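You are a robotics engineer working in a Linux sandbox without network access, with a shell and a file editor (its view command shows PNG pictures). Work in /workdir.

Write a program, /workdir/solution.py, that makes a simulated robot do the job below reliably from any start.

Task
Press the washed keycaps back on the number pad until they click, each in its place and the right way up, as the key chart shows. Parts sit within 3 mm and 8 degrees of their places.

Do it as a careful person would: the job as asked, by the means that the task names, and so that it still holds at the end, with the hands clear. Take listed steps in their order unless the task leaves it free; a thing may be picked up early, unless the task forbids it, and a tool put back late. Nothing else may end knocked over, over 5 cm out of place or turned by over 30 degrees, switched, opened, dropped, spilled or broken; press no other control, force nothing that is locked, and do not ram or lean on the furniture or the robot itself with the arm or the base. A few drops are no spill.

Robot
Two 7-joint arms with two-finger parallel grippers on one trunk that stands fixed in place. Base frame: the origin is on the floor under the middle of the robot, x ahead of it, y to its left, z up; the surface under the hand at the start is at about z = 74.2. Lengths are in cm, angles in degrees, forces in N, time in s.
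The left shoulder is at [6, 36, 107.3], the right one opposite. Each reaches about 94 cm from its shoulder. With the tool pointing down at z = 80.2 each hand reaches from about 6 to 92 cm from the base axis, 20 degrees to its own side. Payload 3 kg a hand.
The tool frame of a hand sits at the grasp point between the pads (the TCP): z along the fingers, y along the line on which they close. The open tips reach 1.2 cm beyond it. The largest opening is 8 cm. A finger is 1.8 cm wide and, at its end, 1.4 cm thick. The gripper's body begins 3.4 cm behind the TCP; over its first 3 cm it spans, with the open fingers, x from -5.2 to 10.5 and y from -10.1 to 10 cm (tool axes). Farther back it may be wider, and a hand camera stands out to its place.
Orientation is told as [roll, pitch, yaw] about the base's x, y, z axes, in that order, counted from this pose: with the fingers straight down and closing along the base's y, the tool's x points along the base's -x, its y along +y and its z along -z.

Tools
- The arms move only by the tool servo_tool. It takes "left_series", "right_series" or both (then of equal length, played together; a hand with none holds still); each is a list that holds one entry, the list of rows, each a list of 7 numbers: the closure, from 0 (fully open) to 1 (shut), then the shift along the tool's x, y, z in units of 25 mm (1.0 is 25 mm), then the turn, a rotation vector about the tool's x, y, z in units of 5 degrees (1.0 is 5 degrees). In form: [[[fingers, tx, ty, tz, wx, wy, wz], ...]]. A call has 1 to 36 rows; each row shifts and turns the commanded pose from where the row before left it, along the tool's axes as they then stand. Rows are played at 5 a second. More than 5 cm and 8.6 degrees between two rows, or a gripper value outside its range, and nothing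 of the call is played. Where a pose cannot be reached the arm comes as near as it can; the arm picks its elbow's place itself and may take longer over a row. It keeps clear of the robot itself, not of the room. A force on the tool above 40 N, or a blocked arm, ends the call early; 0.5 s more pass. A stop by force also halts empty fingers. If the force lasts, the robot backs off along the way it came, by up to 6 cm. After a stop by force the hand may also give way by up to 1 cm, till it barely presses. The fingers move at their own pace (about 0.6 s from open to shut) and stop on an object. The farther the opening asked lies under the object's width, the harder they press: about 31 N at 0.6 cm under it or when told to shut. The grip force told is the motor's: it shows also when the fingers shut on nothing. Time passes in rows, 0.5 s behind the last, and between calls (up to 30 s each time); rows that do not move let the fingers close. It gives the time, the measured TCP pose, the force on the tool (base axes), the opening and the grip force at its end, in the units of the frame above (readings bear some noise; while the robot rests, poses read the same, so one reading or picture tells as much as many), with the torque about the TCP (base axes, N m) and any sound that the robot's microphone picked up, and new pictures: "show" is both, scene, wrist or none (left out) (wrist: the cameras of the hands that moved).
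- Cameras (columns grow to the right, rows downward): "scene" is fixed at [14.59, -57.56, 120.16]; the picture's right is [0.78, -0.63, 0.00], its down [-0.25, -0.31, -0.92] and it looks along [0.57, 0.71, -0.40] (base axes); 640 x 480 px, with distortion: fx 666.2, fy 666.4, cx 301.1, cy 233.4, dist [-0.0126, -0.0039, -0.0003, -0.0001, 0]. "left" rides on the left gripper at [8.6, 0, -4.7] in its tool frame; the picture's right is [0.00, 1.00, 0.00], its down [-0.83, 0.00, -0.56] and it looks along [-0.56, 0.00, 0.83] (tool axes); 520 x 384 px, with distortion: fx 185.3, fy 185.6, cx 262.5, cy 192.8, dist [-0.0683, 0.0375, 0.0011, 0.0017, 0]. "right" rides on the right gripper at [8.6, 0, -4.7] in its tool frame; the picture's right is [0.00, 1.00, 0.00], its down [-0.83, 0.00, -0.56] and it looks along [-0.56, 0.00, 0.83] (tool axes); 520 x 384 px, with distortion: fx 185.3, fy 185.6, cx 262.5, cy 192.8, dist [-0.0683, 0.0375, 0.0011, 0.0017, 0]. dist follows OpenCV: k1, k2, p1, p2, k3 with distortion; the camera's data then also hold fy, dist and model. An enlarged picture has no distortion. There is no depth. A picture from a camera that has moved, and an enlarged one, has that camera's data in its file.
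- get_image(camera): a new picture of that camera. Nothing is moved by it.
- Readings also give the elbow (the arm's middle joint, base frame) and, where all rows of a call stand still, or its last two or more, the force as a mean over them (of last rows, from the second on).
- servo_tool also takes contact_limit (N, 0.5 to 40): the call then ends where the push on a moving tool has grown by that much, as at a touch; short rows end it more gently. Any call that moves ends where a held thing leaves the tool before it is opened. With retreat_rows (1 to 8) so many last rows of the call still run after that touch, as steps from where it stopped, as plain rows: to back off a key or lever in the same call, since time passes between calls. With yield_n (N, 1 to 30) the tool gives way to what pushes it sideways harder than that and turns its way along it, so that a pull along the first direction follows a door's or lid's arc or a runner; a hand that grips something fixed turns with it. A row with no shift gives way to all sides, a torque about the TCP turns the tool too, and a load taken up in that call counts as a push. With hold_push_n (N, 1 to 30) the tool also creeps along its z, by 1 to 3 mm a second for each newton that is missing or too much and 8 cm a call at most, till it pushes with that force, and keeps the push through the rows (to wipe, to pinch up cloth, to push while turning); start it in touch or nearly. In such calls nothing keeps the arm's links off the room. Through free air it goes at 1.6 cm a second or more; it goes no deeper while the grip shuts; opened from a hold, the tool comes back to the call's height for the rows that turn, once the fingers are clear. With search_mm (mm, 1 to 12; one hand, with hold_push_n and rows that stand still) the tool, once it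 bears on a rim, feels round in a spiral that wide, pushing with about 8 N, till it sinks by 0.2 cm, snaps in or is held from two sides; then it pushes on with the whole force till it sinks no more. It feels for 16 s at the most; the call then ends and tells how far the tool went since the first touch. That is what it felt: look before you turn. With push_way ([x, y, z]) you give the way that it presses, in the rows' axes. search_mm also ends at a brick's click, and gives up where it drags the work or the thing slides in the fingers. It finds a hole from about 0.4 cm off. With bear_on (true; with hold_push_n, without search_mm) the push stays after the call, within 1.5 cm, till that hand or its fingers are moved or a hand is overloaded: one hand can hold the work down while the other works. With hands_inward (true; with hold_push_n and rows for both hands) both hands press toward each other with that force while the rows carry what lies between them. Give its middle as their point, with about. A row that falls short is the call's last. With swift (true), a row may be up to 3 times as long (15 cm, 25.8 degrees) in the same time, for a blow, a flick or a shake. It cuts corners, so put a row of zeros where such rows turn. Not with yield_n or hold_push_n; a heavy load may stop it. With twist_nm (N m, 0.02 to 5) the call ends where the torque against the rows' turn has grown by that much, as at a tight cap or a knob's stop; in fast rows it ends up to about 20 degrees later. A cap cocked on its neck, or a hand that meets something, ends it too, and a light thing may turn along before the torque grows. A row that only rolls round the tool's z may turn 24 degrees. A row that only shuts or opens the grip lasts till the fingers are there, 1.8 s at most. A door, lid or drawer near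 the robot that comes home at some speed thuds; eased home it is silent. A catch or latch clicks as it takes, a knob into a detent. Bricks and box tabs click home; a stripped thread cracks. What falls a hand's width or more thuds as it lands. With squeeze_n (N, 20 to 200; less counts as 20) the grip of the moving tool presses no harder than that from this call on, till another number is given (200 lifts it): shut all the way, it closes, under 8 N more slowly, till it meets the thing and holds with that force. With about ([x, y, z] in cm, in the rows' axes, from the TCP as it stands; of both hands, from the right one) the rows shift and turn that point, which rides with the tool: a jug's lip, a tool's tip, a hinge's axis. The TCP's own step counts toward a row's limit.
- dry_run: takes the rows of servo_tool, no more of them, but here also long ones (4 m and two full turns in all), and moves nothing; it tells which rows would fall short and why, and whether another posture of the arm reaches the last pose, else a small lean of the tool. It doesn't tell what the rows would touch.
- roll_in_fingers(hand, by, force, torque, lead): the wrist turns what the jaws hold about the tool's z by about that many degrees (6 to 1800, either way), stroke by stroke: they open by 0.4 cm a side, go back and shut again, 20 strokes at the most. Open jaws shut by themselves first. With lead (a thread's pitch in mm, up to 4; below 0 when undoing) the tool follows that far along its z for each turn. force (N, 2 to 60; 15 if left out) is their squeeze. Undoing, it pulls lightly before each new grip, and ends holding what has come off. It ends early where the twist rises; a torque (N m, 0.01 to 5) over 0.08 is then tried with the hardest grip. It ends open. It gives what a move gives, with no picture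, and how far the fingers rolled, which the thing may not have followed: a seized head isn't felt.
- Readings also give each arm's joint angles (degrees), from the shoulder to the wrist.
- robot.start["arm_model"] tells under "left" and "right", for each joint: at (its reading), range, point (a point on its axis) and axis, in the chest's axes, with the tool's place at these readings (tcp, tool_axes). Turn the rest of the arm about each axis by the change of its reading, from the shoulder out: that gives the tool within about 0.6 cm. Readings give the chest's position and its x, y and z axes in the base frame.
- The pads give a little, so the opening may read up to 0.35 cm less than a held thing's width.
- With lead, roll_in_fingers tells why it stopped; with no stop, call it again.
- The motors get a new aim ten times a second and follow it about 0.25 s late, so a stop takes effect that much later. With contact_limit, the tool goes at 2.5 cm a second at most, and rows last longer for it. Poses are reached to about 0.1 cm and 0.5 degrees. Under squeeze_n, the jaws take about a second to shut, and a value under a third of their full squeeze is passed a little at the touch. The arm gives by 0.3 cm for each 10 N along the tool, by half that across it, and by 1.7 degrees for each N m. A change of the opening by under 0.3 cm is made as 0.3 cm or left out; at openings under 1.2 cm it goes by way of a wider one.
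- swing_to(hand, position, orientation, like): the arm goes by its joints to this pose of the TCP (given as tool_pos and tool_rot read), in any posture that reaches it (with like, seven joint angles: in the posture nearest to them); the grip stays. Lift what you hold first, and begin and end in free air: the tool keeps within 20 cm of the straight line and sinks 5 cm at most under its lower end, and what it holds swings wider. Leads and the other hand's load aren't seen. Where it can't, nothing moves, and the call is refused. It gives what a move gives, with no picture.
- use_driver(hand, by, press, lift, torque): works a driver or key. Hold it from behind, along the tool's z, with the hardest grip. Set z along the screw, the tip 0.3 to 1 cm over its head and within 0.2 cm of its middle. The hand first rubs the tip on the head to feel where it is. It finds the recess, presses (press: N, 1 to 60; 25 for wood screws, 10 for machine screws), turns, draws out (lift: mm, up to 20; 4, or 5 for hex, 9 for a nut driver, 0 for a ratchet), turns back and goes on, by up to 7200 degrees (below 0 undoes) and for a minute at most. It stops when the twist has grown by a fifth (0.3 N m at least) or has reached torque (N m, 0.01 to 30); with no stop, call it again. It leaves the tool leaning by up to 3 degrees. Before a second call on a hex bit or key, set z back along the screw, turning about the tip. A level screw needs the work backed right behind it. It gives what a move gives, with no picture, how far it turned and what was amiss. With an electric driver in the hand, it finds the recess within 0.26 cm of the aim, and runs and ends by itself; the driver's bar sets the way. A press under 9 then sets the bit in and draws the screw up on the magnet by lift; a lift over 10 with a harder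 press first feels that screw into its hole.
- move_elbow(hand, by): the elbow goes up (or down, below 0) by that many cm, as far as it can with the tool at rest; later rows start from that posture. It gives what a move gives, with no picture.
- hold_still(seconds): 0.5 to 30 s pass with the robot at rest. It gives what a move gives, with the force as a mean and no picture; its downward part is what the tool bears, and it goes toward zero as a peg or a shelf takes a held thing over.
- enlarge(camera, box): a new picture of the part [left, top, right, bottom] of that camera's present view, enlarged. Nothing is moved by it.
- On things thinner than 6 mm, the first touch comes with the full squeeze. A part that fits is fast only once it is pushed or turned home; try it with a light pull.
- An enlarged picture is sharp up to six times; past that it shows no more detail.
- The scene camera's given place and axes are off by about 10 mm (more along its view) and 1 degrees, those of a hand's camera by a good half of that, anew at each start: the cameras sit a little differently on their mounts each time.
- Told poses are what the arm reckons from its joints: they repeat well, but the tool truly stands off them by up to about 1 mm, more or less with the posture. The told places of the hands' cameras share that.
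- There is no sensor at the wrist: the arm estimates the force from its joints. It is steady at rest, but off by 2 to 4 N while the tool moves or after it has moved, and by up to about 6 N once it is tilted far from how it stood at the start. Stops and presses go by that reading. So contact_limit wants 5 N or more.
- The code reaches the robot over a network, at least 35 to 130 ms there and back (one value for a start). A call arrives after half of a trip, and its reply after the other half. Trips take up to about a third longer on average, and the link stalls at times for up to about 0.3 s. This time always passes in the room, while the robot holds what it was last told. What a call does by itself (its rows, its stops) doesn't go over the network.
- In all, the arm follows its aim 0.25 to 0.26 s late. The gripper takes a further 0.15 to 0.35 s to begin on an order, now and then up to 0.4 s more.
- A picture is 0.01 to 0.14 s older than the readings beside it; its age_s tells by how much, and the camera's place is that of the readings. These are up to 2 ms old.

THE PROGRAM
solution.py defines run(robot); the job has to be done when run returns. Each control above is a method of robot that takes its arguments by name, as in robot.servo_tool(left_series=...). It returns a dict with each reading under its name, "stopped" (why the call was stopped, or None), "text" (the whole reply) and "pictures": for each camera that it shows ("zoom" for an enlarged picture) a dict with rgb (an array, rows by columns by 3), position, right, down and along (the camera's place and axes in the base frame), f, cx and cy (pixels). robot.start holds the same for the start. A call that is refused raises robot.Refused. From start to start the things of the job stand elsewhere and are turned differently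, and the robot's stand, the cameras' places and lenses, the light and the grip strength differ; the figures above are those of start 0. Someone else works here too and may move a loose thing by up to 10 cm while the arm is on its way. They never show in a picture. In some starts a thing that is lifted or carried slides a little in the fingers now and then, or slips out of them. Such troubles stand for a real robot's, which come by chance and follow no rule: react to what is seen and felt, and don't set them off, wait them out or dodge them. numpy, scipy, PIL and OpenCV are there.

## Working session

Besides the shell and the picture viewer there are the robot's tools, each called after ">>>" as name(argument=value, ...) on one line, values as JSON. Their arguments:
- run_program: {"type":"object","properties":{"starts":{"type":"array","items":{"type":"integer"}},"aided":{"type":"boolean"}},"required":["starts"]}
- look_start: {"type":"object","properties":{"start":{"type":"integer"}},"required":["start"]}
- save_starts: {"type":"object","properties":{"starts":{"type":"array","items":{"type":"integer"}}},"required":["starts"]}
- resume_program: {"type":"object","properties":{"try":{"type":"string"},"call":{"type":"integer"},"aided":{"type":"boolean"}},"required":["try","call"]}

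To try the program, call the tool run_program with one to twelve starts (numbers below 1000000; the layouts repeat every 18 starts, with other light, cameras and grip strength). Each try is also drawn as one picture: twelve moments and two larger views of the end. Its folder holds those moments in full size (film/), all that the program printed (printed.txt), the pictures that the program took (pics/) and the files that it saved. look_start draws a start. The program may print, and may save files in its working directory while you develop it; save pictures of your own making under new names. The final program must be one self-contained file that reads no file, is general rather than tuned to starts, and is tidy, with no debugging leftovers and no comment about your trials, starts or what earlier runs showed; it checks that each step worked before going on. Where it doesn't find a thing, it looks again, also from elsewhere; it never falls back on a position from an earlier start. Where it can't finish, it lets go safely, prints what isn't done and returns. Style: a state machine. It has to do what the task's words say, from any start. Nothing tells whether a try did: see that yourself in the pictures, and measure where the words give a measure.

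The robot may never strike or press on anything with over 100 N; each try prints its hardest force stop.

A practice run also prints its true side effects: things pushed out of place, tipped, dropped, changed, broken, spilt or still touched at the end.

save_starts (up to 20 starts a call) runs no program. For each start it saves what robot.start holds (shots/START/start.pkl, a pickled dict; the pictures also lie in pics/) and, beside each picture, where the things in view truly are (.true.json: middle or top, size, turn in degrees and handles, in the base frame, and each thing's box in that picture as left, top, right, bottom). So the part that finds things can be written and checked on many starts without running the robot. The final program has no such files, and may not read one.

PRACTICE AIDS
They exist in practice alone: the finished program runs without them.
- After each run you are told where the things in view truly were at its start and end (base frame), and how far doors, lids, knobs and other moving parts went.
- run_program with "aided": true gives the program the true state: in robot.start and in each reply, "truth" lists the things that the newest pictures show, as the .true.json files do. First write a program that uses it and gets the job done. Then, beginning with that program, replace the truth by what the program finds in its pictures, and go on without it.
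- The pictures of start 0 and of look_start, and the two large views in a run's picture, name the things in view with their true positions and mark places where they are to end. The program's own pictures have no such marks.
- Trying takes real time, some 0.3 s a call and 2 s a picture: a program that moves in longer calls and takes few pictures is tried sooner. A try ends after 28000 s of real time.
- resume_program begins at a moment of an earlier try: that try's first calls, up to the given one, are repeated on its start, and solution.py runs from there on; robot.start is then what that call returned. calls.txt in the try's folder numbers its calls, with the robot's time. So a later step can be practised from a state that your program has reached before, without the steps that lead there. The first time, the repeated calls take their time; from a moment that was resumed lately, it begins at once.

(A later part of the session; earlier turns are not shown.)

View /workdir/v/sc0.png

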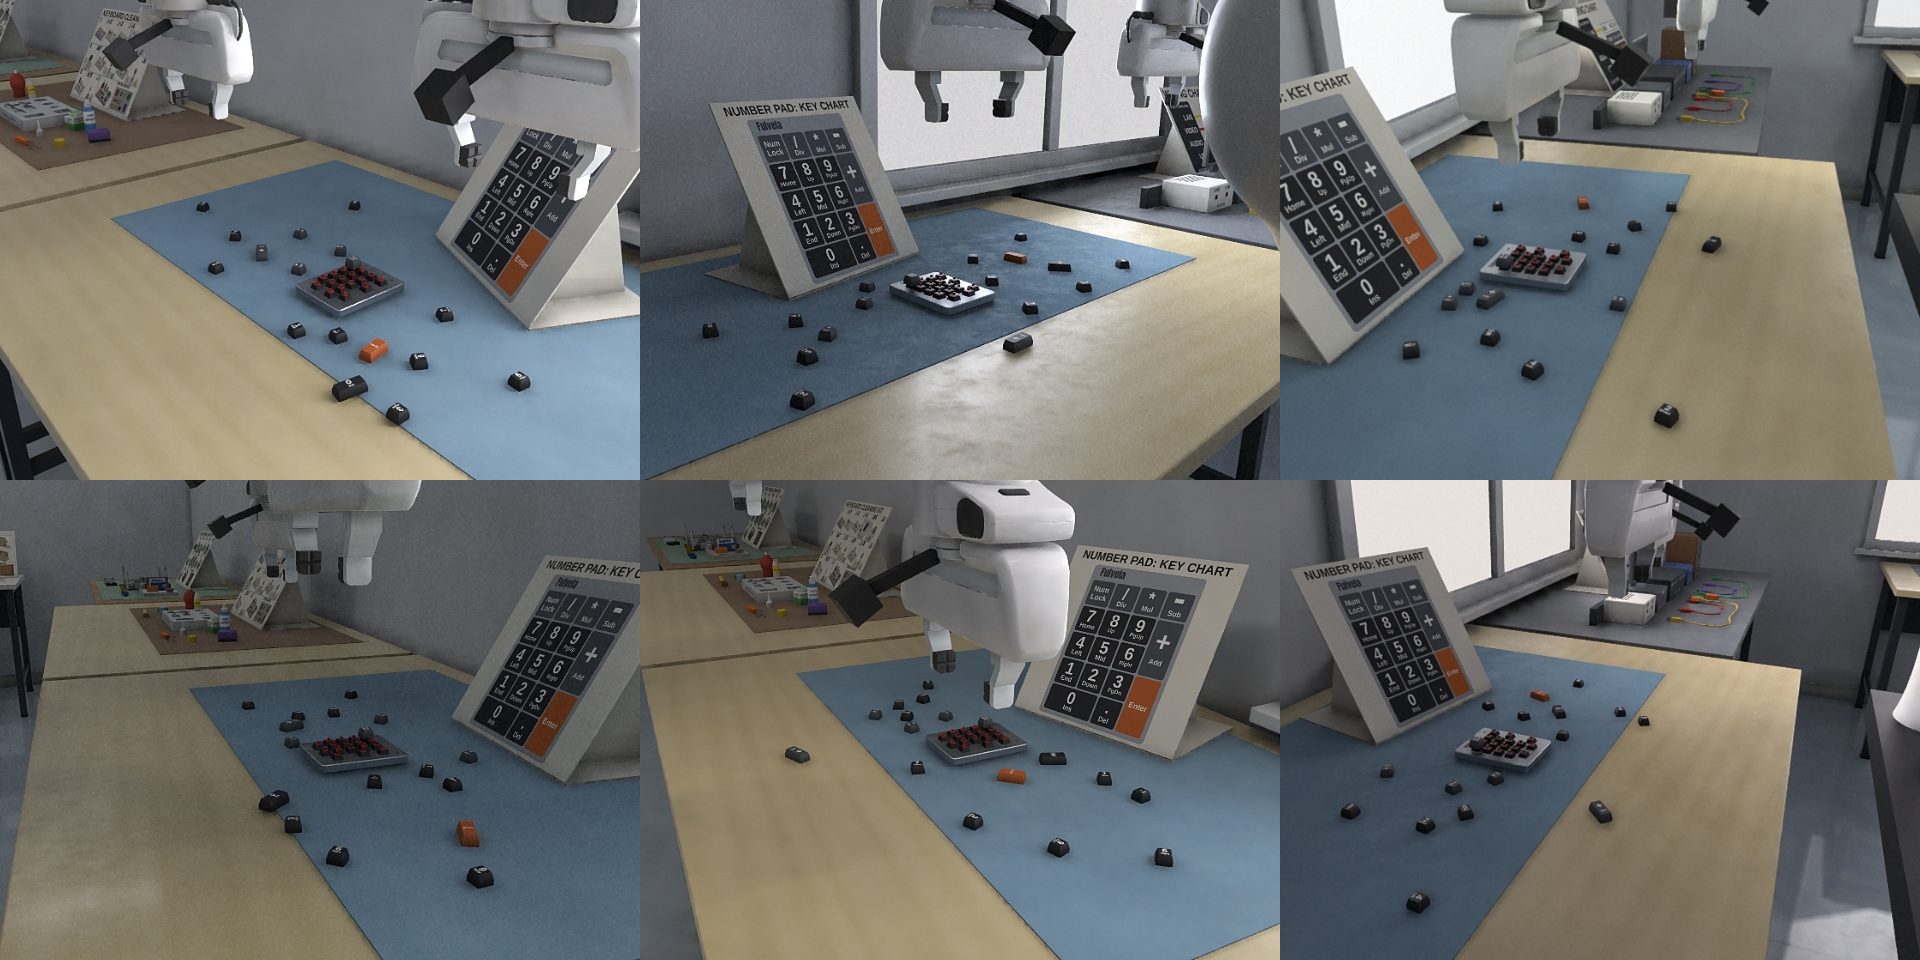

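View /workdir/v/sc1.png

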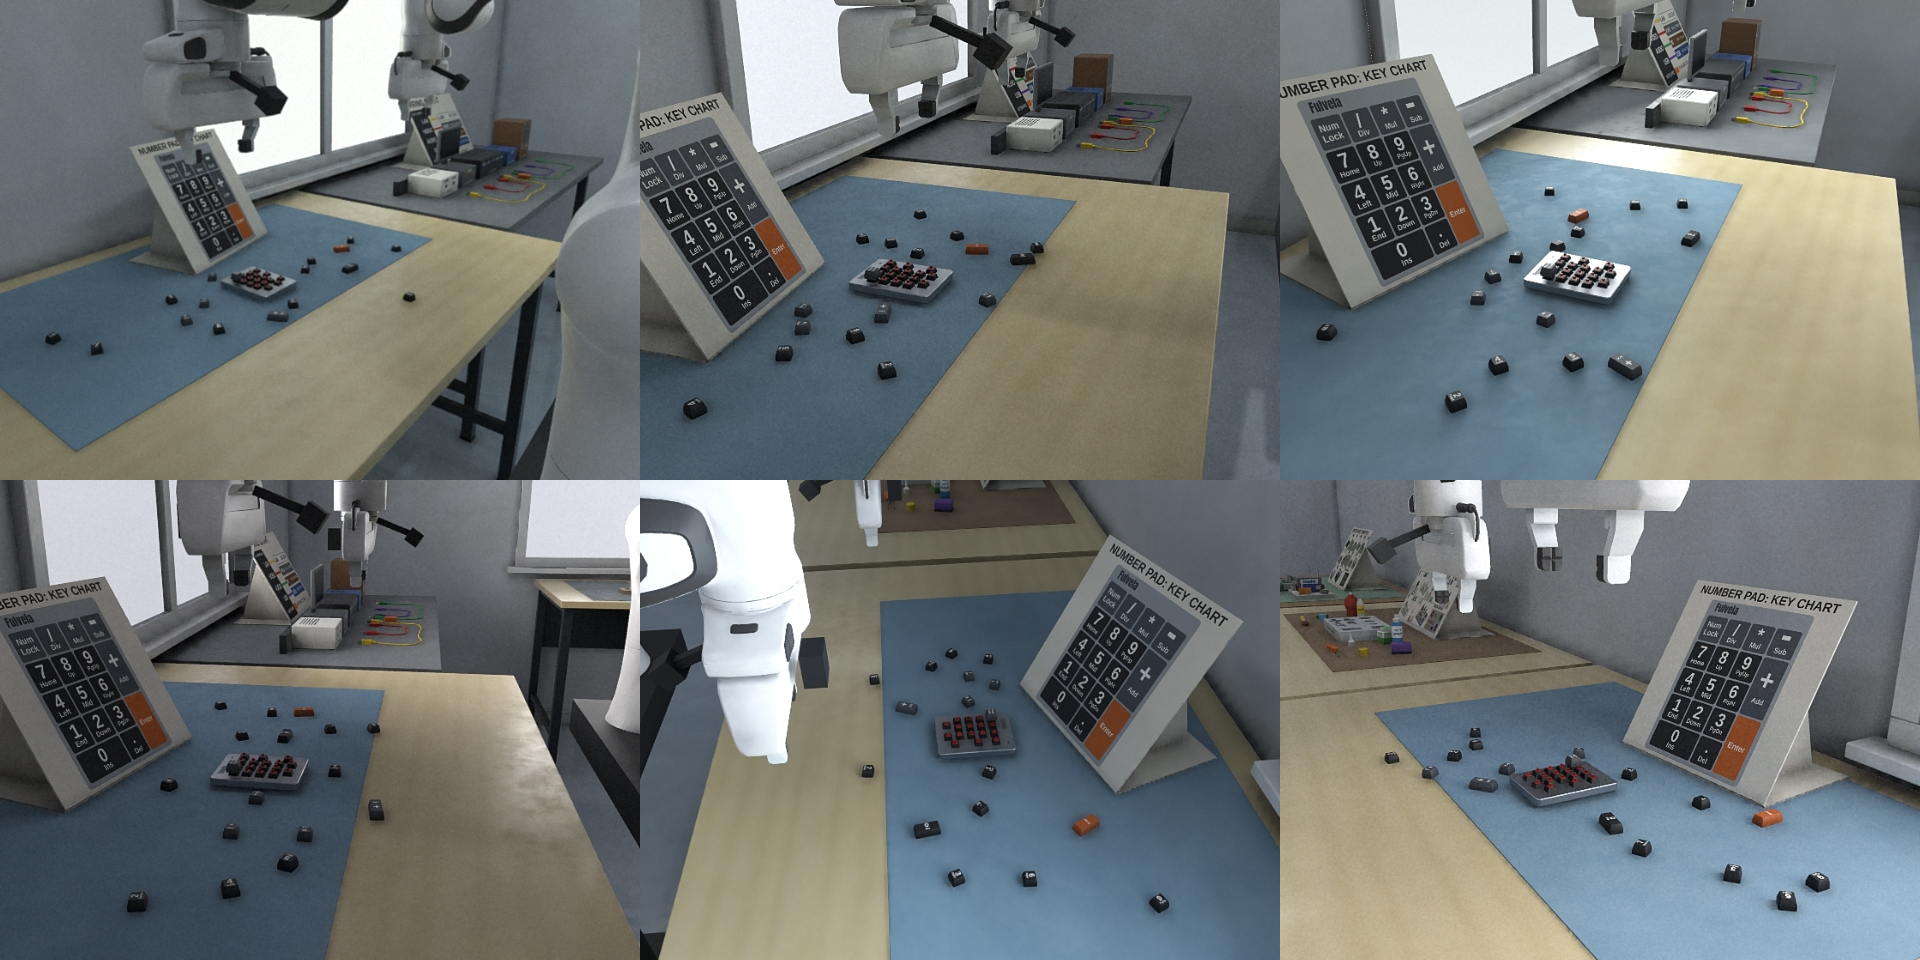

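View /workdir/v/sc2.png

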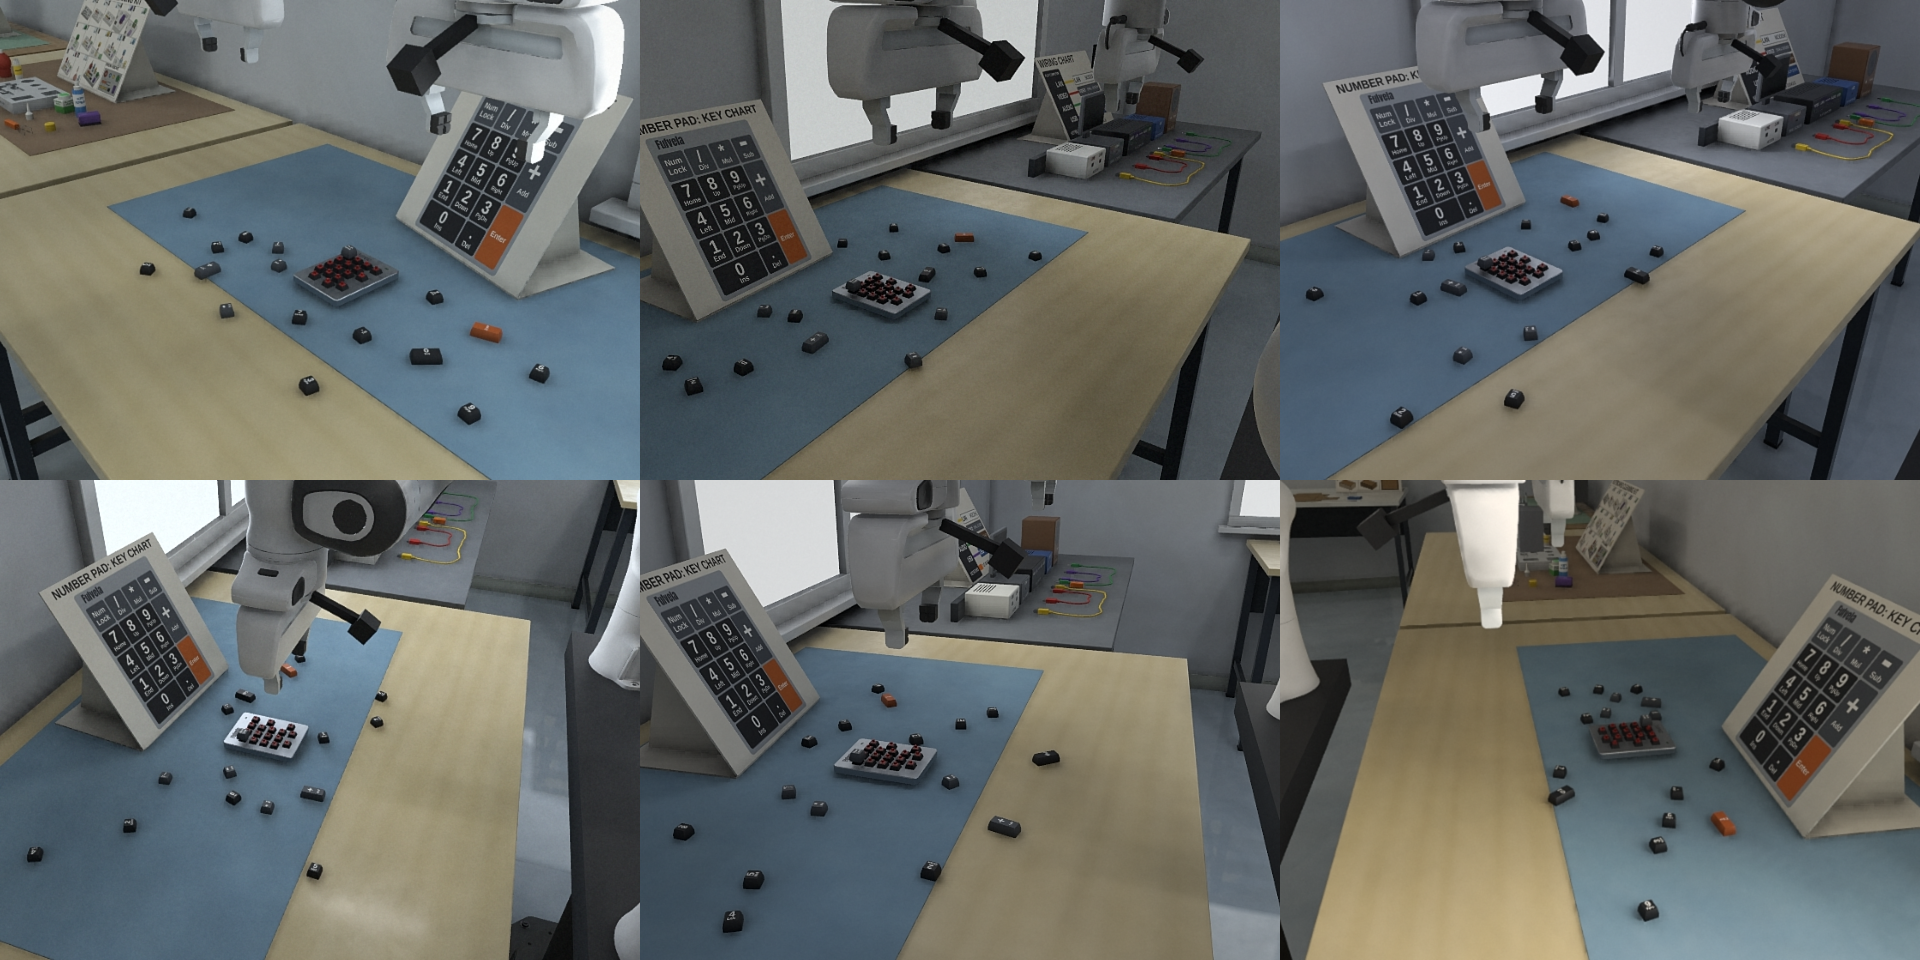

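View /workdir/runs/002_start1/pics/000_scene.png

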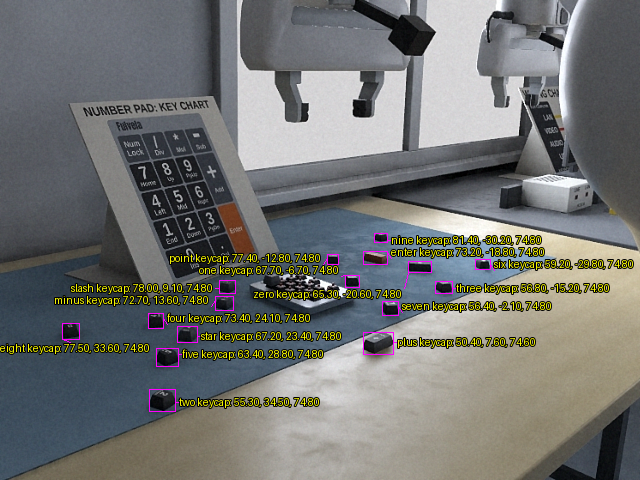

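```bash
cd /workdir; cat > tab.py <<'E'
import json,pickle,numpy as np
T={}
for i in range(18):
    th={}
    for c in ('scene','left','right'):
        for t in json.load(open(f'shots/{i}/pics/000_{c}.true.json'))['things']: th[t['name'].split()[0]]=t
    T[i]=th
    d=pickle.load(open(f'shots/{i}/start.pkl','rb'))
    print(i,len(th),d['left_tool_pos'],d['left_tool_rot'],d['right_tool_pos'],d['right_tool_rot'],d['chest position'], round(d['pictures']['left']['f']),round(d['pictures']['right']['f']))
    print('   ',' '.join(f"{k}:{t['centre'][0]:.0f},{t['centre'][1]:.0f},{t['centre'][2]}"+(f"(t{t['tilt']})" if t['tilt'] else '') for k,t in th.items()))
    P=np.array([t['centre'][:2] for t in th.values()]);D=np.linalg.norm(P[:,None]-P[None],axis=2)+np.eye(len(P))*99
    print('    min dist',D.min().round(1))
pickle.dump(T,open('truth.pkl','wb'))
E
python3 tab.py; python3 -c "
import mujoco; print(mujoco.__version__)"
```

```text
0 16 [52.19, 13.31, 102.1] [0.0, 0.0, 0.0] [55.46, -29.97, 103.97] [0.0, 0.0, 0.0] [0.01, 0.01, 107.28] 185 185
    slash:76,13,74.8 star:75,22,74.8 minus:67,12,74.8 seven:73,-10,74.8 eight:91,26,74.8 nine:63,-15,74.8 plus:66,20,74.8 four:68,44,74.8 five:57,21,74.8 six:69,-25,74.8 one:56,-1,74.8 two:66,29,74.8 three:54,-20,74.8 enter:60,-10,74.8 zero:53,-14,74.8(t5) point:59,-5,74.8
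    min dist 5.2
1 16 [49.28, 17.98, 102.86] [0.0, 0.0, 0.0] [56.79, -31.8, 101.96] [0.0, 0.0, 0.1] [-0.0, -0.01, 107.3] 185 185
    slash:78,9,74.8 star:67,23,74.8 minus:73,14,74.8 seven:56,-2,74.8 eight:78,34,74.8 nine:81,-30,74.8 plus:50,8,74.6 four:73,24,74.8 five:63,29,74.8 six:59,-30,74.8 one:68,-7,74.8 two:55,34,74.8 three:57,-15,74.8 enter:73,-19,74.8 zero:65,-21,74.8 point:77,-13,74.8
    min dist 6.2
2 16 [59.8, 18.82, 99.68] [0.0, -0.1, -0.1] [52.3, -35.77, 100.75] [0.0, 0.0, 0.0] [-0.01, 0.01, 107.3] 185 185
    slash:75,6,74.8 star:75,10,74.8 minus:55,4,74.8 seven:60,-11,74.8 eight:74,21,74.8 nine:83,-22,74.8 plus:71,8,74.8 four:60,20,74.8 five:67,16,74.8 six:54,-30,74.8 one:80,-8,74.8 two:46,23,74.6 three:66,-14,74.8 enter:69,-28,74.8 zero:46,-17,74.6 point:58,-20,74.8
    min dist 4.0
3 16 [63.92, 26.53, 98.67] [0.0, 0.0, 0.0] [51.43, -26.94, 103.4] [0.0, -0.1, 0.0] [-0.02, -0.01, 107.3] 185 185
    slash:83,2,74.8 star:80,22,74.8 minus:62,16,74.8 seven:75,-1,74.8 eight:67,28,74.8 nine:67,-26,74.8 plus:65,24,74.8 four:81,39,74.8 five:74,29,74.8 six:56,-19,74.8 one:76,-6,74.8 two:61,38,74.8 three:54,-10,74.8 enter:70,-18,74.8 zero:54,-4,74.8 point:67,-2,74.8
    min dist 5.2
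4 16 [51.55, 31.4, 108.96] [0.0, 0.0, 0.0] [58.03, -22.25, 98.91] [0.0, 0.1, 0.0] [-0.0, -0.0, 107.3] 185 185
    slash:80,25,74.8 star:72,23,74.8 minus:69,31,74.8 seven:67,9,74.8 eight:80,35,74.8 nine:73,-16,74.8 plus:54,21,74.6 four:84,41,74.8 five:74,34,74.8 six:82,-22,74.8 one:89,-4,74.8 two:74,28,74.8 three:67,-7,74.8 enter:78,2,74.8 zero:86,4,74.8 point:90,-10,74.8
    min dist 5.2
5 16 [51.04, 19.9, 106.3] [0.0, 0.0, 0.0] [60.37, -26.46, 99.93] [0.0, 0.0, 0.0] [0.0, -0.0, 107.3] 185 185
    slash:75,21,74.8 star:86,21,74.8 minus:70,16,74.8 seven:76,-5,74.8 eight:84,32,74.8 nine:73,-25,74.8 plus:54,18,74.6 four:66,43,74.8 five:70,26,74.8 six:56,-12,74.6 one:84,-7,74.8 two:73,30,74.8 three:61,-14,74.8 enter:78,-15,74.8 zero:71,-10,74.8 point:67,-1,74.8
    min dist 5.3
6 16 [56.74, 31.16, 107.5] [0.1, 0.0, -0.3] [59.07, -28.18, 106.44] [0.0, 0.0, 0.0] [0.0, 0.02, 107.31] 185 185
    slash:84,11,74.8 star:73,27,74.8 minus:76,21,74.8 seven:62,10,74.8 eight:82,23,74.8 nine:73,-25,74.8 plus:61,16,74.8 four:86,45,74.8 five:66,26,74.8 six:62,-27,74.8 one:71,-4,74.8 two:77,42,74.8 three:47,-6,74.6 enter:72,-19,74.8 zero:64,-10,74.8 point:73,-8,74.8
    min dist 5.1
7 16 [58.56, 28.54, 102.75] [0.0, 0.0, 0.0] [64.55, -25.72, 99.86] [0.0, 0.0, 0.1] [0.01, 0.02, 107.3] 185 185
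    slash:77,26,74.8 star:74,30,74.8 minus:55,14,74.8 seven:71,3,74.8 eight:67,29,74.8 nine:79,-15,74.8 plus:66,23,74.8 four:75,49,74.8 five:72,36,74.8 six:54,-7,74.8 one:82,0,74.8 two:59,35,74.8 three:77,0,74.8 enter:63,-3,74.8 zero:54,-1,74.8 point:68,-7,74.8
    min dist 4.8
8 16 [59.21, 14.38, 108.89] [0.0, 0.0, 0.0] [55.12, -31.31, 109.0] [0.0, 0.0, 0.0] [-0.01, -0.0, 107.3] 185 185
    slash:80,7,74.8 star:78,13,74.8 minus:68,14,74.8 seven:74,-11,74.8 eight:91,27,74.8 nine:86,-25,74.8 plus:56,20,74.8 four:69,25,74.8 five:62,21,74.8 six:62,-29,74.8 one:79,1,74.8 two:70,32,74.8 three:69,-25,74.8 enter:76,-17,74.8 zero:57,-16,74.8 point:75,-5,74.8
    min dist 5.9
9 16 [67.38, 12.92, 104.32] [0.0, 0.0, 0.0] [57.67, -32.29, 99.66] [0.0, 0.0, 0.0] [-0.01, 0.01, 107.3] 185 185
    slash:67,6,74.8 star:68,16,74.8 minus:59,15,74.8 seven:58,-4,74.8 eight:80,4,74.8 nine:84,-33,74.8 plus:51,7,74.6 four:65,28,74.8 five:60,22,74.8 six:73,-30,74.8 one:75,-17,74.8 two:73,32,74.8 three:54,-24,74.8 enter:67,-31,74.8 zero:68,-18,74.8 point:61,-22,74.8
    min dist 5.9
10 16 [58.96, 31.16, 102.27] [0.0, 0.2, 0.3] [49.95, -20.61, 104.43] [-0.1, 0.0, 0.2] [-0.01, 0.01, 107.31] 185 185
    slash:75,25,74.8 star:79,22,74.8 minus:74,17,74.8 seven:56,2,74.6 eight:72,33,74.8 nine:93,-26,74.8 plus:63,17,74.8 four:79,30,74.8 five:57,26,74.6 six:77,-21,74.8 one:75,-1,74.8 two:68,29,74.8 three:68,-20,74.8 enter:87,-13,74.8 zero:64,-11,74.8 point:72,-8,74.8
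    min dist 5.4
11 16 [57.89, 26.03, 99.76] [-0.1, 0.0, 0.0] [51.4, -20.71, 108.51] [0.0, 0.0, 0.0] [-0.01, 0.01, 107.3] 185 185
    slash:64,22,74.8 star:77,23,74.8 minus:53,26,74.8(t9) seven:68,-8,74.8 eight:64,34,74.8 nine:80,-22,74.8 plus:58,18,74.8 four:66,40,74.8 five:59,30,74.8 six:74,-23,74.8 one:79,12,74.8 two:50,35,74.6 three:73,-17,74.8 enter:86,-8,74.8 zero:68,-0,74.8 point:82,-1,74.8
    min dist 5.7
12 16 [59.62, 17.12, 106.77] [-0.1, 0.0, 0.0] [56.59, -25.61, 106.18] [0.0, 0.0, 0.1] [-0.01, 0.0, 107.29] 185 185
    slash:67,17,74.8 star:63,12,74.8 minus:50,7,74.6 seven:57,-1,74.8 eight:65,23,74.8 nine:59,-27,74.8 plus:54,18,74.8 four:63,37,74.8 five:48,24,74.6 six:70,-28,74.8 one:74,-9,74.8 two:59,23,74.8 three:49,-12,74.6 enter:73,-19,74.8 zero:63,-17,74.8 point:60,-9,74.8
    min dist 5.5
13 16 [48.55, 16.7, 107.02] [0.0, 0.0, 0.0] [44.15, -32.42, 103.91] [0.0, 0.0, 0.1] [-0.0, -0.02, 107.3] 185 185
    slash:58,-2,74.8 star:79,12,74.8 minus:54,10,74.8 seven:61,-19,74.8 eight:74,11,74.8 nine:86,-27,74.8 plus:67,14,74.8 four:78,28,74.8 five:70,24,74.8 six:56,-31,74.8 one:78,-15,74.8 two:71,30,74.8 three:72,-24,74.8 enter:71,-31,74.8 zero:67,-12,74.8 point:88,-14,74.8
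    min dist 4.9
14 16 [57.67, 21.63, 105.9] [0.0, 0.0, 0.1] [60.65, -25.22, 98.16] [0.0, 0.0, 0.0] [0.01, 0.0, 107.31] 185 185
    slash:88,13,74.8 star:63,27,74.8 minus:60,18,74.8 seven:73,-5,74.8 eight:91,32,74.8 nine:76,-18,74.8 plus:77,17,74.8 four:78,22,74.8 five:53,28,74.6 six:73,-11,74.8 one:87,8,74.8 two:60,38,74.8 three:61,-13,74.8 enter:86,-19,74.8 zero:59,-4,74.8 point:85,-6,74.8
    min dist 5.2
15 16 [58.48, 30.72, 102.14] [0.0, 0.0, 0.0] [61.87, -21.05, 101.68] [0.0, 0.0, 0.0] [0.01, 0.01, 107.31] 185 185
    slash:80,28,74.8 star:62,29,74.8 minus:71,23,74.8 seven:51,2,74.6 eight:68,29,74.8 nine:72,-15,74.8 plus:57,24,74.8 four:89,48,74.8 five:52,38,74.6 six:52,-7,74.6 one:59,10,74.8 two:80,39,74.8 three:76,-16,74.8 enter:72,-9,74.8 zero:77,2,74.8 point:78,8,74.8
    min dist 4.7
16 16 [57.02, 21.68, 101.49] [0.0, 0.0, 0.0] [53.21, -30.61, 108.47] [0.0, 0.0, 0.0] [-0.02, 0.0, 107.32] 185 185
    slash:78,15,74.8 star:72,17,74.8 minus:58,6,74.8 seven:67,-5,74.8 eight:85,27,74.8 nine:81,-24,74.8 plus:49,14,74.6 four:70,39,74.8 five:72,32,74.8 six:58,-19,74.8 one:82,0,74.8 two:54,25,74.8 three:62,-13,74.8 enter:77,-19,74.8 zero:47,-6,74.6 point:80,-7,74.8
    min dist 6.3
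17 16 [57.78, 16.3, 105.98] [0.0, 0.0, 0.0] [46.27, -22.68, 106.96] [0.0, 0.0, 0.0] [-0.01, 0.01, 107.3] 185 185
    slash:75,11,74.8 star:70,19,74.8 minus:66,13,74.8 seven:56,-4,74.8 eight:75,22,74.8 nine:61,-33,74.8 plus:76,16,74.8 four:67,23,74.8 five:63,12,74.8 six:68,-19,74.8 one:80,-6,74.8 two:60,23,74.8 three:65,-23,74.8 enter:75,-20,74.8 zero:55,-10,74.8 point:71,-13,74.8
    min dist 4.2
3.10.0
```

```bash
cd /workdir; cat > base.py <<'E'
import numpy as np, cv2, pickle
from scipy.spatial.transform import Rotation as Rot
R0=np.diag([-1.,1.,-1.])
def rot(rpy): return Rot.from_euler('xyz',rpy,degrees=True).as_matrix()@R0
def rpy(R): return Rot.from_matrix(R@R0).as_euler('xyz',degrees=True)
class X:
    def __init__(s,robot):
        s.r=robot; s.last=robot.start; s.g={'left':0.,'right':0.}; s.n=0; s.log=[]
    def pose(s,h): return np.array(s.last[h+'_tool_pos'],float),rot(s.last[h+'_tool_rot'])
    def rows(s,h,way,g=None,step=4.,turn=8.,frm=None):
        p,R=frm or s.pose(h); out=[]
        g=s.g[h] if g is None else g
        for p1,R1 in way:
            p1=np.array(p1,float)
            w=Rot.from_matrix(R.T@R1).as_rotvec(degrees=True)
            n=max(1,int(np.ceil(max(np.linalg.norm(p1-p)/step,np.linalg.norm(w)/turn))))
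            d=(p1-p)/n; dR=Rot.from_rotvec(w/n,degrees=True).as_matrix()
            for i in range(n):
                out.append([g,*(R.T@d/2.5),*(w/n/5)]); R=R@dR
            p=p1
        return [[float(v) for v in r] for r in out]
    def go(s,h,p,o,g=None,step=4.,turn=8.,hold=0,frm=None,**k):
        rows=s.rows(h,[(p,rot(o))],g,step,turn,frm)
        if g is not None: s.g[h]=g
        rows+=[[s.g[h],0,0,0,0,0,0]]*hold
        for i in range(0,len(rows),36):
            s.last=s.r.servo_tool(**{h+'_series':[rows[i:i+36]]},**k)
        s.say(h,f'go {np.round(p,2)} {np.round(o,1)}')
        return s.last
    def say(s,h,t=''):
        L=s.last
        print(t,'->',L['clock'],L[h+'_tool_pos'],L[h+'_tool_rot'],'F',L[h+'_ft_force'],'open',L[h+'_opening'],L[h+'_gripper_force'],'stop',L['stopped'])
    def keep(s,name,pic,h=None):
        d=dict(pic); d['read']={k:v for k,v in s.last.items() if k not in('pictures',)}; d['hand']=h
        pickle.dump(d,open(f'{name}.pkl','wb'))
        cv2.imwrite(f'{name}.png',pic['rgb'][...,::-1])
        return pic
    def img(s,cam,name):
        r=s.r.get_image(camera=cam); return s.keep(name,r['pictures'][cam],cam)
    def zoom(s,cam,box,name):
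        r=s.r.enlarge(camera=cam,box=[int(b) for b in box]); 
        p=r['pictures']['zoom']; print(name,box,{k:(v if k!='rgb' else v.shape) for k,v in p.items()})
        return s.keep(name,p,cam)
def proj(pic,P):
    d=np.asarray(P,float)-pic['position']; z=d@pic['along']
    return np.stack([pic['cx']+pic['f']*(d@pic['right'])/z,pic['cy']+pic['f']*(d@pic['down'])/z],-1)
E
cat base.py > solution.py; cat >> solution.py <<'E'
def run(robot):
    x=X(robot)
    print(robot.start.keys()); print(robot.start.get('truth'))
    sc=robot.start['pictures']['scene']
    u=proj(sc,[67.9,2.2,75.7])
    x.zoom('scene',[u[0]-64,u[1]-48,u[0]+64,u[1]+48],'sc_pad')
    x.go('left',[62,2.2,90],[0,0,0]); print(x.last['text'])
    x.go('left',[66,2.2,82],[0,0,0])
    p=x.img('left','a'); u=proj(p,[67.9,2.2,75.7])
    x.zoom('left',[u[0]-100,u[1]-75,u[0]+100,u[1]+75],'a_z')
    x.zoom('left',[u[0]-44,u[1]-33,u[0]+44,u[1]+33],'a_z6')
    x.zoom('left',[u[0]-44,u[1]-44,u[0]+44,u[1]+44],'a_zsq')
    x.go('left',[66,2.2,82],[0,0,0],g=0.8,hold=3)
    x.zoom('left',[262-66,288-50,262+66,288+50],'fing')
    x.go('left',[66,2.2,82],[0,0,0],g=1,hold=3)
    x.zoom('left',[262-66,288-50,262+66,288+50],'fing2')
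    x.go('left',[66,2.2,82],[0,0,0],g=0,hold=3)
    x.go('left',[71,2.2,83],[0,25,0])
    p=x.img('left','b'); u=proj(p,[67.9,2.2,75.7])
    x.zoom('left',[u[0]-120,u[1]-90,u[0]+120,u[1]+90],'b_z')
    x.go('left',[62,18,84],[0,0,0])
    x.go('left',[65,20.5,78],[0,0,0])
    p=x.img('left','c'); u=proj(p,[65.6,20.5,74.8])
    x.zoom('left',[u[0]-44,u[1]-33,u[0]+44,u[1]+33],'c_z')
    r=robot.enlarge(camera='left',box=[100,100,300,250]); print(r['text'], r.keys())
E
```

```text
(no output)
```

>>> run_program(starts=[0], aided=true)

```text
start 0: the program ran to its end; ended at 13 s after 20 calls; force stops 0; side effects: none; picture: runs/003_start0/film.png
truly, at the start (base frame, cm): slash keycap middle [75.7, 13.2, 74.8], turned 42.0 degrees; star keycap middle [74.8, 22.4, 74.8], turned 14.0 degrees; minus keycap middle [66.6, 12.4, 74.8], turned -158.0 degrees; seven keycap middle [73.3, -10.2, 74.8], turned -113.0 degrees; eight keycap middle [90.6, 26.2, 74.8], turned 119.0 degrees; nine keycap middle [62.8, -15.3, 74.8], turned 60.0 degrees; plus keycap middle [65.6, 20.5, 74.8], turned -34.0 degrees; four keycap middle [68.5, 43.6, 74.8], turned 116.0 degrees; five keycap middle [57.2, 20.7, 74.8], turned -82.0 degrees; six keycap middle [68.6, -25.0, 74.8], turned 173.0 degrees; one keycap middle [55.9, -0.9, 74.8], turned 83.0 degrees; two keycap middle [65.9, 28.7, 74.8], turned 137.0 degrees; three keycap middle [54.2, -20.3, 74.8], turned 1.0 degrees; enter keycap middle [60.3, -10.3, 74.8], turned -79.0 degrees; zero keycap middle [53.2, -14.0, 74.8], turned 166.0 degrees; point keycap middle [59.2, -5.2, 74.8], turned 82.0 degrees
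truly, at the end (base frame, cm): slash keycap middle [75.7, 13.2, 74.8], turned 42.0 degrees; star keycap middle [74.8, 22.4, 74.8], turned 14.0 degrees; minus keycap middle [66.6, 12.4, 74.8], turned -158.0 degrees; seven keycap middle [73.3, -10.2, 74.8], turned -113.0 degrees; eight keycap middle [90.6, 26.2, 74.8], turned 119.0 degrees; nine keycap middle [62.8, -15.3, 74.8], turned 60.0 degrees; plus keycap middle [65.6, 20.5, 74.8], turned -34.0 degrees; four keycap middle [68.5, 43.6, 74.8], turned 116.0 degrees; five keycap middle [57.2, 20.7, 74.8], turned -82.0 degrees; six keycap middle [68.6, -25.0, 74.8], turned 173.0 degrees; one keycap middle [55.9, -0.9, 74.8], turned 83.0 degrees; two keycap middle [65.9, 28.7, 74.8], turned 137.0 degrees; three keycap middle [54.2, -20.3, 74.8], turned 1.0 degrees; enter keycap middle [60.3, -10.3, 74.8], turned -79.0 degrees; zero keycap middle [53.2, -14.0, 74.8], turned 166.0 degrees; point keycap middle [59.2, -5.2, 74.8], turned 82.0 degrees
p.float64(306.58269128789254), np.float64(267.8599764635803)] {'position': array([57.38,  2.21, 86.7 ]), 'right': array([-4.0e-04,  1.0e+00, -2.2e-03]), 'down': array([0.8266, 0.0017, 0.5629]), 'along': array([ 0.5629, -0.0015, -0.8266]), 'f': 802.4, 'cx': 262.5, 'cy': 60.1, 'age_s': 0.029, 'rgb': (385, 520, 3)}
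go [66.   2.2 82. ] [0 0 0] -> 4.9 [65.99, 2.23, 82.03] [0.0, -0.1, 0.0] F [-0.1, 0.2, 0.2] open 1.56 0.0 stop None
fing [196, 238, 328, 338] {'position': array([57.32,  2.25, 86.76]), 'right': array([-3.0e-04,  1.0e+00, -2.9e-03]), 'down': array([0.8254, 0.0019, 0.5645]), 'along': array([ 0.5645, -0.0022, -0.8254]), 'f': 686.0, 'cx': 263.1, 'cy': -167.8, 'age_s': 0.042, 'rgb': (385, 520, 3)}
go [66.   2.2 82. ] [0 0 0] -> 6.4 [65.98, 2.22, 82.04] [0.0, -0.1, 0.0] F [0.0, 0.2, 0.4] open 0.0 24.3 stop None
fing2 [196, 238, 328, 338] {'position': array([57.32,  2.24, 86.75]), 'right': array([-3.0e-04,  1.0e+00, -2.9e-03]), 'down': array([0.8255, 0.0019, 0.5645]), 'along': array([ 0.5645, -0.0023, -0.8255]), 'f': 686.0, 'cx': 263.1, 'cy': -167.8, 'age_s': 0.043, 'rgb': (385, 520, 3)}
go [66.   2.2 82. ] [0 0 0] -> 8.0 [66.03, 2.2, 81.9] [0.0, -0.1, 0.0] F [-0.7, 0.0, -0.2] open 8.0 0.1 stop None
go [71.   2.2 83. ] [ 0 25  0] -> 9.7 [70.58, 2.24, 82.91] [-0.2, 23.0, -0.2] F [0.1, 0.5, -0.5] open 8.0 0.0 stop None
b_z [np.float64(142.36766427442672), np.float64(108.03290581194688), np.float64(382.3676642744267), np.float64(288.0329058119469)] {'position': array([64.46,  2.29, 90.67]), 'right': array([ 0.0012,  1.    , -0.0048]), 'down': array([ 9.806e-01, -2.000e-04,  1.961e-01]), 'along': array([ 0.1961, -0.005 , -0.9805]), 'f': 384.6, 'cx': 262.1, 'cy': 181.8, 'age_s': 0.038, 'rgb': (385, 520, 3)}
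go [62 18 84] [0 0 0] -> 12.1 [61.92, 17.95, 84.12] [-0.1, -0.3, 0.3] F [-2.1, -0.5, -0.7] open 8.0 0.0 stop None
go [65.  20.5 78. ] [0 0 0] -> 13.1 [65.09, 20.46, 77.96] [0.3, 0.3, -0.3] F [-0.4, 0.4, 1.8] open 8.0 0.0 stop None
c_z [np.float64(217.6054817185842), np.float64(210.1740100370171), np.float64(305.6054817185842), np.float64(276.17401003701707)] {'position': array([56.42, 20.56, 82.69]), 'right': array([0.0041, 1.    , 0.003 ]), 'down': array([ 0.8284, -0.005 ,  0.56  ]), 'along': array([ 5.601e-01,  2.000e-04, -8.285e-01]), 'f': 1062.5, 'cx': 269.3, 'cy': -98.6, 'age_s': 0.04, 'rgb': (385, 520, 3)}
2.48 times; it has an f, cx and cy of its own dict_keys(['stopped', 'text', '2.48 times; it has an f, cx and cy of its own', 'truth', 'pictures'])
```

```bash
cd /workdir; ls -R runs/003_start0 | head -70; cut -c1-420 runs/003_start0/printed.txt; cat runs/003_start0/calls.txt | cut -c1-200
```

```text
runs/003_start0:
a.pkl
a.png
a_z.pkl
a_z.png
a_z6.pkl
a_z6.png
a_zsq.pkl
a_zsq.png
b.pkl
b.png
b_z.pkl
b_z.png
c.pkl
c.png
c_z.pkl
c_z.png
calls.txt
film
film.png
fing.pkl
fing.png
fing2.pkl
fing2.png
pics
printed.txt
sc_pad.pkl
sc_pad.png
solution.py

runs/003_start0/film:
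00_0s.png
01_0s.png
02_6s.png
03_6s.png
04_6s.png
05_6s.png
06_12s.png
07_12s.png
08_12s.png
09_12s.png
10_13s.png
11_13s.png

runs/003_start0/pics:
000_left.json
000_left.png
000_right.json
000_right.png
000_scene.json
000_scene.png
001_zoom.json
001_zoom.png
004_left.json
004_left.png
005_zoom.json
005_zoom.png
006_zoom.json
006_zoom.png
007_zoom.json
007_zoom.png
009_zoom.json
009_zoom.png
012_zoom.json
012_zoom.png
015_left.json
015_left.png
016_zoom.json
016_zoom.png
020_left.json
dict_keys(['stopped', 'text', 'clock', 'left_tool_pos', 'left_tool_rot', 'left_ft_force', 'left_ft_torque', 'left_opening', 'left_gripper_force', 'left_joint angles', 'left_elbow', 'right_tool_pos', 'right_tool_rot', 'right_ft_force', 'right_ft_torque', 'right_opening', 'right_gripper_force', 'right_joint angles', 'right_elbow', 'chest position', 'chest axes', 'truth', 'pictures', 'arm_model'])
[{'name': 'slash keycap', 'centre': [75.7, 13.2, 74.8], 'size': [1.8, 1.8, 1.2], 'yaw': 42.0, 'tilt': 0, 'foot_top_z': [74.2, 75.4]}, {'name': 'star keycap', 'centre': [74.8, 22.4, 74.8], 'size': [1.8, 1.8, 1.2], 'yaw': 14.0, 'tilt': 0, 'foot_top_z': [74.2, 75.4]}, {'name': 'minus keycap', 'centre': [66.6, 12.4, 74.8], 'size': [1.8, 1.8, 1.2], 'yaw': -158.0, 'tilt': 0, 'foot_top_z': [74.2, 75.4]}, {'name': 'seven key
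sc_pad [np.float64(266.6556782104497), np.float64(248.1682224777462), np.float64(394.6556782104497), np.float64(344.1682224777462)] {'position': array([ 14.59, -57.56, 120.16]), 'right': array([ 0.7789, -0.6272,  0.    ]), 'down': array([-0.252 , -0.3129, -0.9158]), 'along': array([ 0.5744,  0.7132, -0.4017]), 'f': 3329.0, 'cx': 175.5, 'cy': -73.0, 'age_s': 0.048, 'rgb': (480, 640, 3)}
go [62.   2.2 90. ] [0 0 0] -> 1.7 [61.95, 2.19, 90.03] [0.1, 0.2, 0.0] F [-0.4, 0.3, 1.1] open 8.0 0.1 stop None
clock: 1.7
left_tool_pos: [61.95, 2.19, 90.03]
left_tool_rot: [0.1, 0.2, 0.0]
left_ft_force: [-0.4, 0.3, 1.1]
left_ft_torque: [0.01, -0.06, 0.0]
left_opening: 8.0
left_gripper_force: 0.1
left_joint angles: [25.1, 29.9, 6.7, 102.8, -4.5, 47.7, 33.9]
left_elbow: [26.3, 25.41, 130.6]
right_tool_pos: [55.43, -29.96, 103.99]
right_tool_rot: [0.0, -0.1, 0.0]
right_ft_force: [1.5, 0.9, 1.5]
right_ft_torque: [0.0, 0.06, -0.04]
right_opening: 8.0
right_gripper_force: 0.0
right_joint angles: [3.8, -6.4, 3.1, 130.9, 0.4, 55.4, 6.6]
right_elbow: [10.59, -35.19, 139.61]
left joints allow a turn about the tool's z of: [270.0, -120.0]
chest position: [-0.02, 0.02, 107.28]
chest axes: [[1.0, 0.0, 0.0003], [0.0, 1.0, -0.0001], [-0.0003, 0.0001, 1.0]]
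go [66.   2.2 82. ] [0 0 0] -> 2.9 [66.06, 2.15, 81.98] [0.0, 0.1, 0.0] F [-0.7, 0.5, 0.9] open 8.0 0.1 stop None
a_z [np.float64(162.58269128789254), np.float64(148.85997646358035), np.float64(362.58269128789254), np.float64(298.8599764635803)] {'position': array([57.38,  2.22, 86.68]), 'right': array([-5.e-04,  1.e+00, -2.e-03]), 'down': array([0.827 , 0.0015, 0.5623]), 'along': array([ 0.5623, -0.0013, -0.827 ]), 'f': 463.7, 'cx': 262.2, 'cy': 114.6, 'age_s': 0.044, 'rgb': (385, 520, 3)}
a_z6 [np.float64(218.58269128789254), np.float64(190.85997646358035), np.float64(306.58269128789254), np.float64(256.8599764635803)] {'position': array([57.38,  2.21, 86.7 ]), 'right': array([-4.0e-04,  1.0e+00, -2.2e-03]), 'down': array([0.8266, 0.0017, 0.5629]), 'along': array([ 0.5629, -0.0015, -0.8266]), 'f': 1071.2, 'cx': 263.4, 'cy': 16.4, 'age_s': 0.041, 'rgb': (385, 520, 3)}
a_zsq [np.float64(218.58269128789254), np.float64(179.85997646358035), np.float64(306.58269128789254), np.float64(267.8599764635803)] {'position': array([57.38,  2.21, 86.7 ]), 'right': array([-4.0e-04,  1.0e+00, -2.2e-03]), 'down': array([0.8266, 0.0017, 0.5629]), 'along': array([ 0.5629, -0.0015, -0.8266]), 'f': 802.4, 'cx': 262.5, 'cy': 60.1, 'age_s': 0.029, 'rgb': (385, 520, 3)}
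go [66.   2.2 82. ] [0 0 0] -> 4.9 [65.99, 2.23, 82.03] [0.0, -0.1, 0.0] F [-0.1, 0.2, 0.2] open 1.56 0.0 stop None
fing [196, 238, 328, 338] {'position': array([57.32,  2.25, 86.76]), 'right': array([-3.0e-04,  1.0e+00, -2.9e-03]), 'down': array([0.8254, 0.0019, 0.5645]), 'along': array([ 0.5645, -0.0022, -0.8254]), 'f': 686.0, 'cx': 263.1, 'cy': -167.8, 'age_s': 0.042, 'rgb': (385, 520, 3)}
go [66.   2.2 82. ] [0 0 0] -> 6.4 [65.98, 2.22, 82.04] [0.0, -0.1, 0.0] F [0.0, 0.2, 0.4] open 0.0 24.3 stop None
fing2 [196, 238, 328, 338] {'position': array([57.32,  2.24, 86.75]), 'right': array([-3.0e-04,  1.0e+00, -2.9e-03]), 'down': array([0.8255, 0.0019, 0.5645]), 'along': array([ 0.5645, -0.0023, -0.8255]), 'f': 686.0, 'cx': 263.1, 'cy': -167.8, 'age_s': 0.043, 'rgb': (385, 520, 3)}
go [66.   2.2 82. ] [0 0 0] -> 8.0 [66.03, 2.2, 81.9] [0.0, -0.1, 0.0] F [-0.7, 0.0, -0.2] open 8.0 0.1 stop None
go [71.   2.2 83. ] [ 0 25  0] -> 9.7 [70.58, 2.24, 82.91] [-0.2, 23.0, -0.2] F [0.1, 0.5, -0.5] open 8.0 0.0 stop None
b_z [np.float64(142.36766427442672), np.float64(108.03290581194688), np.float64(382.3676642744267), np.float64(288.0329058119469)] {'position': array([64.46,  2.29, 90.67]), 'right': array([ 0.0012,  1.    , -0.0048]), 'down': array([ 9.806e-01, -2.000e-04,  1.961e-01]), 'along': array([ 0.1961, -0.005 , -0.9805]), 'f': 384.6, 'cx': 262.1, 'cy': 181.8, 'age_s': 0.038, 'rgb': (385, 520, 3)}
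go [62 18 84] [0 0 0] -> 12.1 [61.92, 17.95, 84.12] [-0.1, -0.3, 0.3] F [-2.1, -0.5, -0.7] open 8.0 0.0 stop None
go [65.  20.5 78. ] [0 0 0] -> 13.1 [65.09, 20.46, 77.96] [0.3, 0.3, -0.3] F [-0.4, 0.4, 1.8] open 8.0 0.0 stop None
c_z [np.float64(217.6054817185842), np.float64(210.1740100370171), np.float64(305.6054817185842), np.float64(276.17401003701707)] {'position': array([56.42, 20.56, 82.69]), 'right': array([0.0041, 1.    , 0.003 ]), 'down': array([ 0.8284, -0.005 ,  0.56  ]), 'along': array([ 5.601e-01,  2.000e-04, -8.285e-01]), 'f': 1062.5, 'cx': 269.3, 'cy': -98.6, 'age_s': 0.04, 'rgb': (385, 520, 3)}
2.48 times; it has an f, cx and cy of its own dict_keys(['stopped', 'text', '2.48 times; it has an f, cx and cy of its own', 'truth', 'pictures'])
1 0.1 s enlarge
2 1.7 s servo_tool
3 2.9 s servo_tool
4 3.0 s get_image
5 3.2 s enlarge
6 3.3 s enlarge
7 3.4 s enlarge
8 4.9 s servo_tool
9 5.0 s enlarge
10 6.4 s servo_tool
11 6.5 s enlarge
12 8.0 s servo_tool
13 9.7 s servo_tool
14 9.8 s get_image
15 9.9 s enlarge
16 12.1 s servo_tool
17 13.1 s servo_tool
18 13.2 s get_image
19 13.3 s enlarge
20 13.4 s enlarge
```

```bash
cd /workdir; cat > mont.py <<'E'
import sys,cv2,numpy as np
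def mont(ims,cols,out=None,labels=None):
    h=max(i.shape[0] for i in ims); w=max(i.shape[1] for i in ims)
    rows=(len(ims)+cols-1)//cols
    M=np.zeros((rows*h,cols*w,3),np.uint8)
    for k,i in enumerate(ims):
        if i.ndim==2: i=cv2.cvtColor(i,cv2.COLOR_GRAY2BGR)
        y,x=k//cols*h,k%cols*w
        M[y:y+i.shape[0],x:x+i.shape[1]]=i
        if labels: cv2.putText(M,str(labels[k]),(x+2,y+11),0,0.4,(0,255,255),1)
    if out: cv2.imwrite(out,M)
    return M
if __name__=='__main__':
    mont([cv2.imread(f) for f in sys.argv[3:]],int(sys.argv[2]),sys.argv[1],[f.split('/')[-1] for f in sys.argv[3:]])
E
cd runs/003_start0; python3 ../../mont.py ../../v/m.png 3 sc_pad.png a.png a_z.png a_z6.png fing.png fing2.png b_z.png c.png c_z.png
```

```text
(no output)
```

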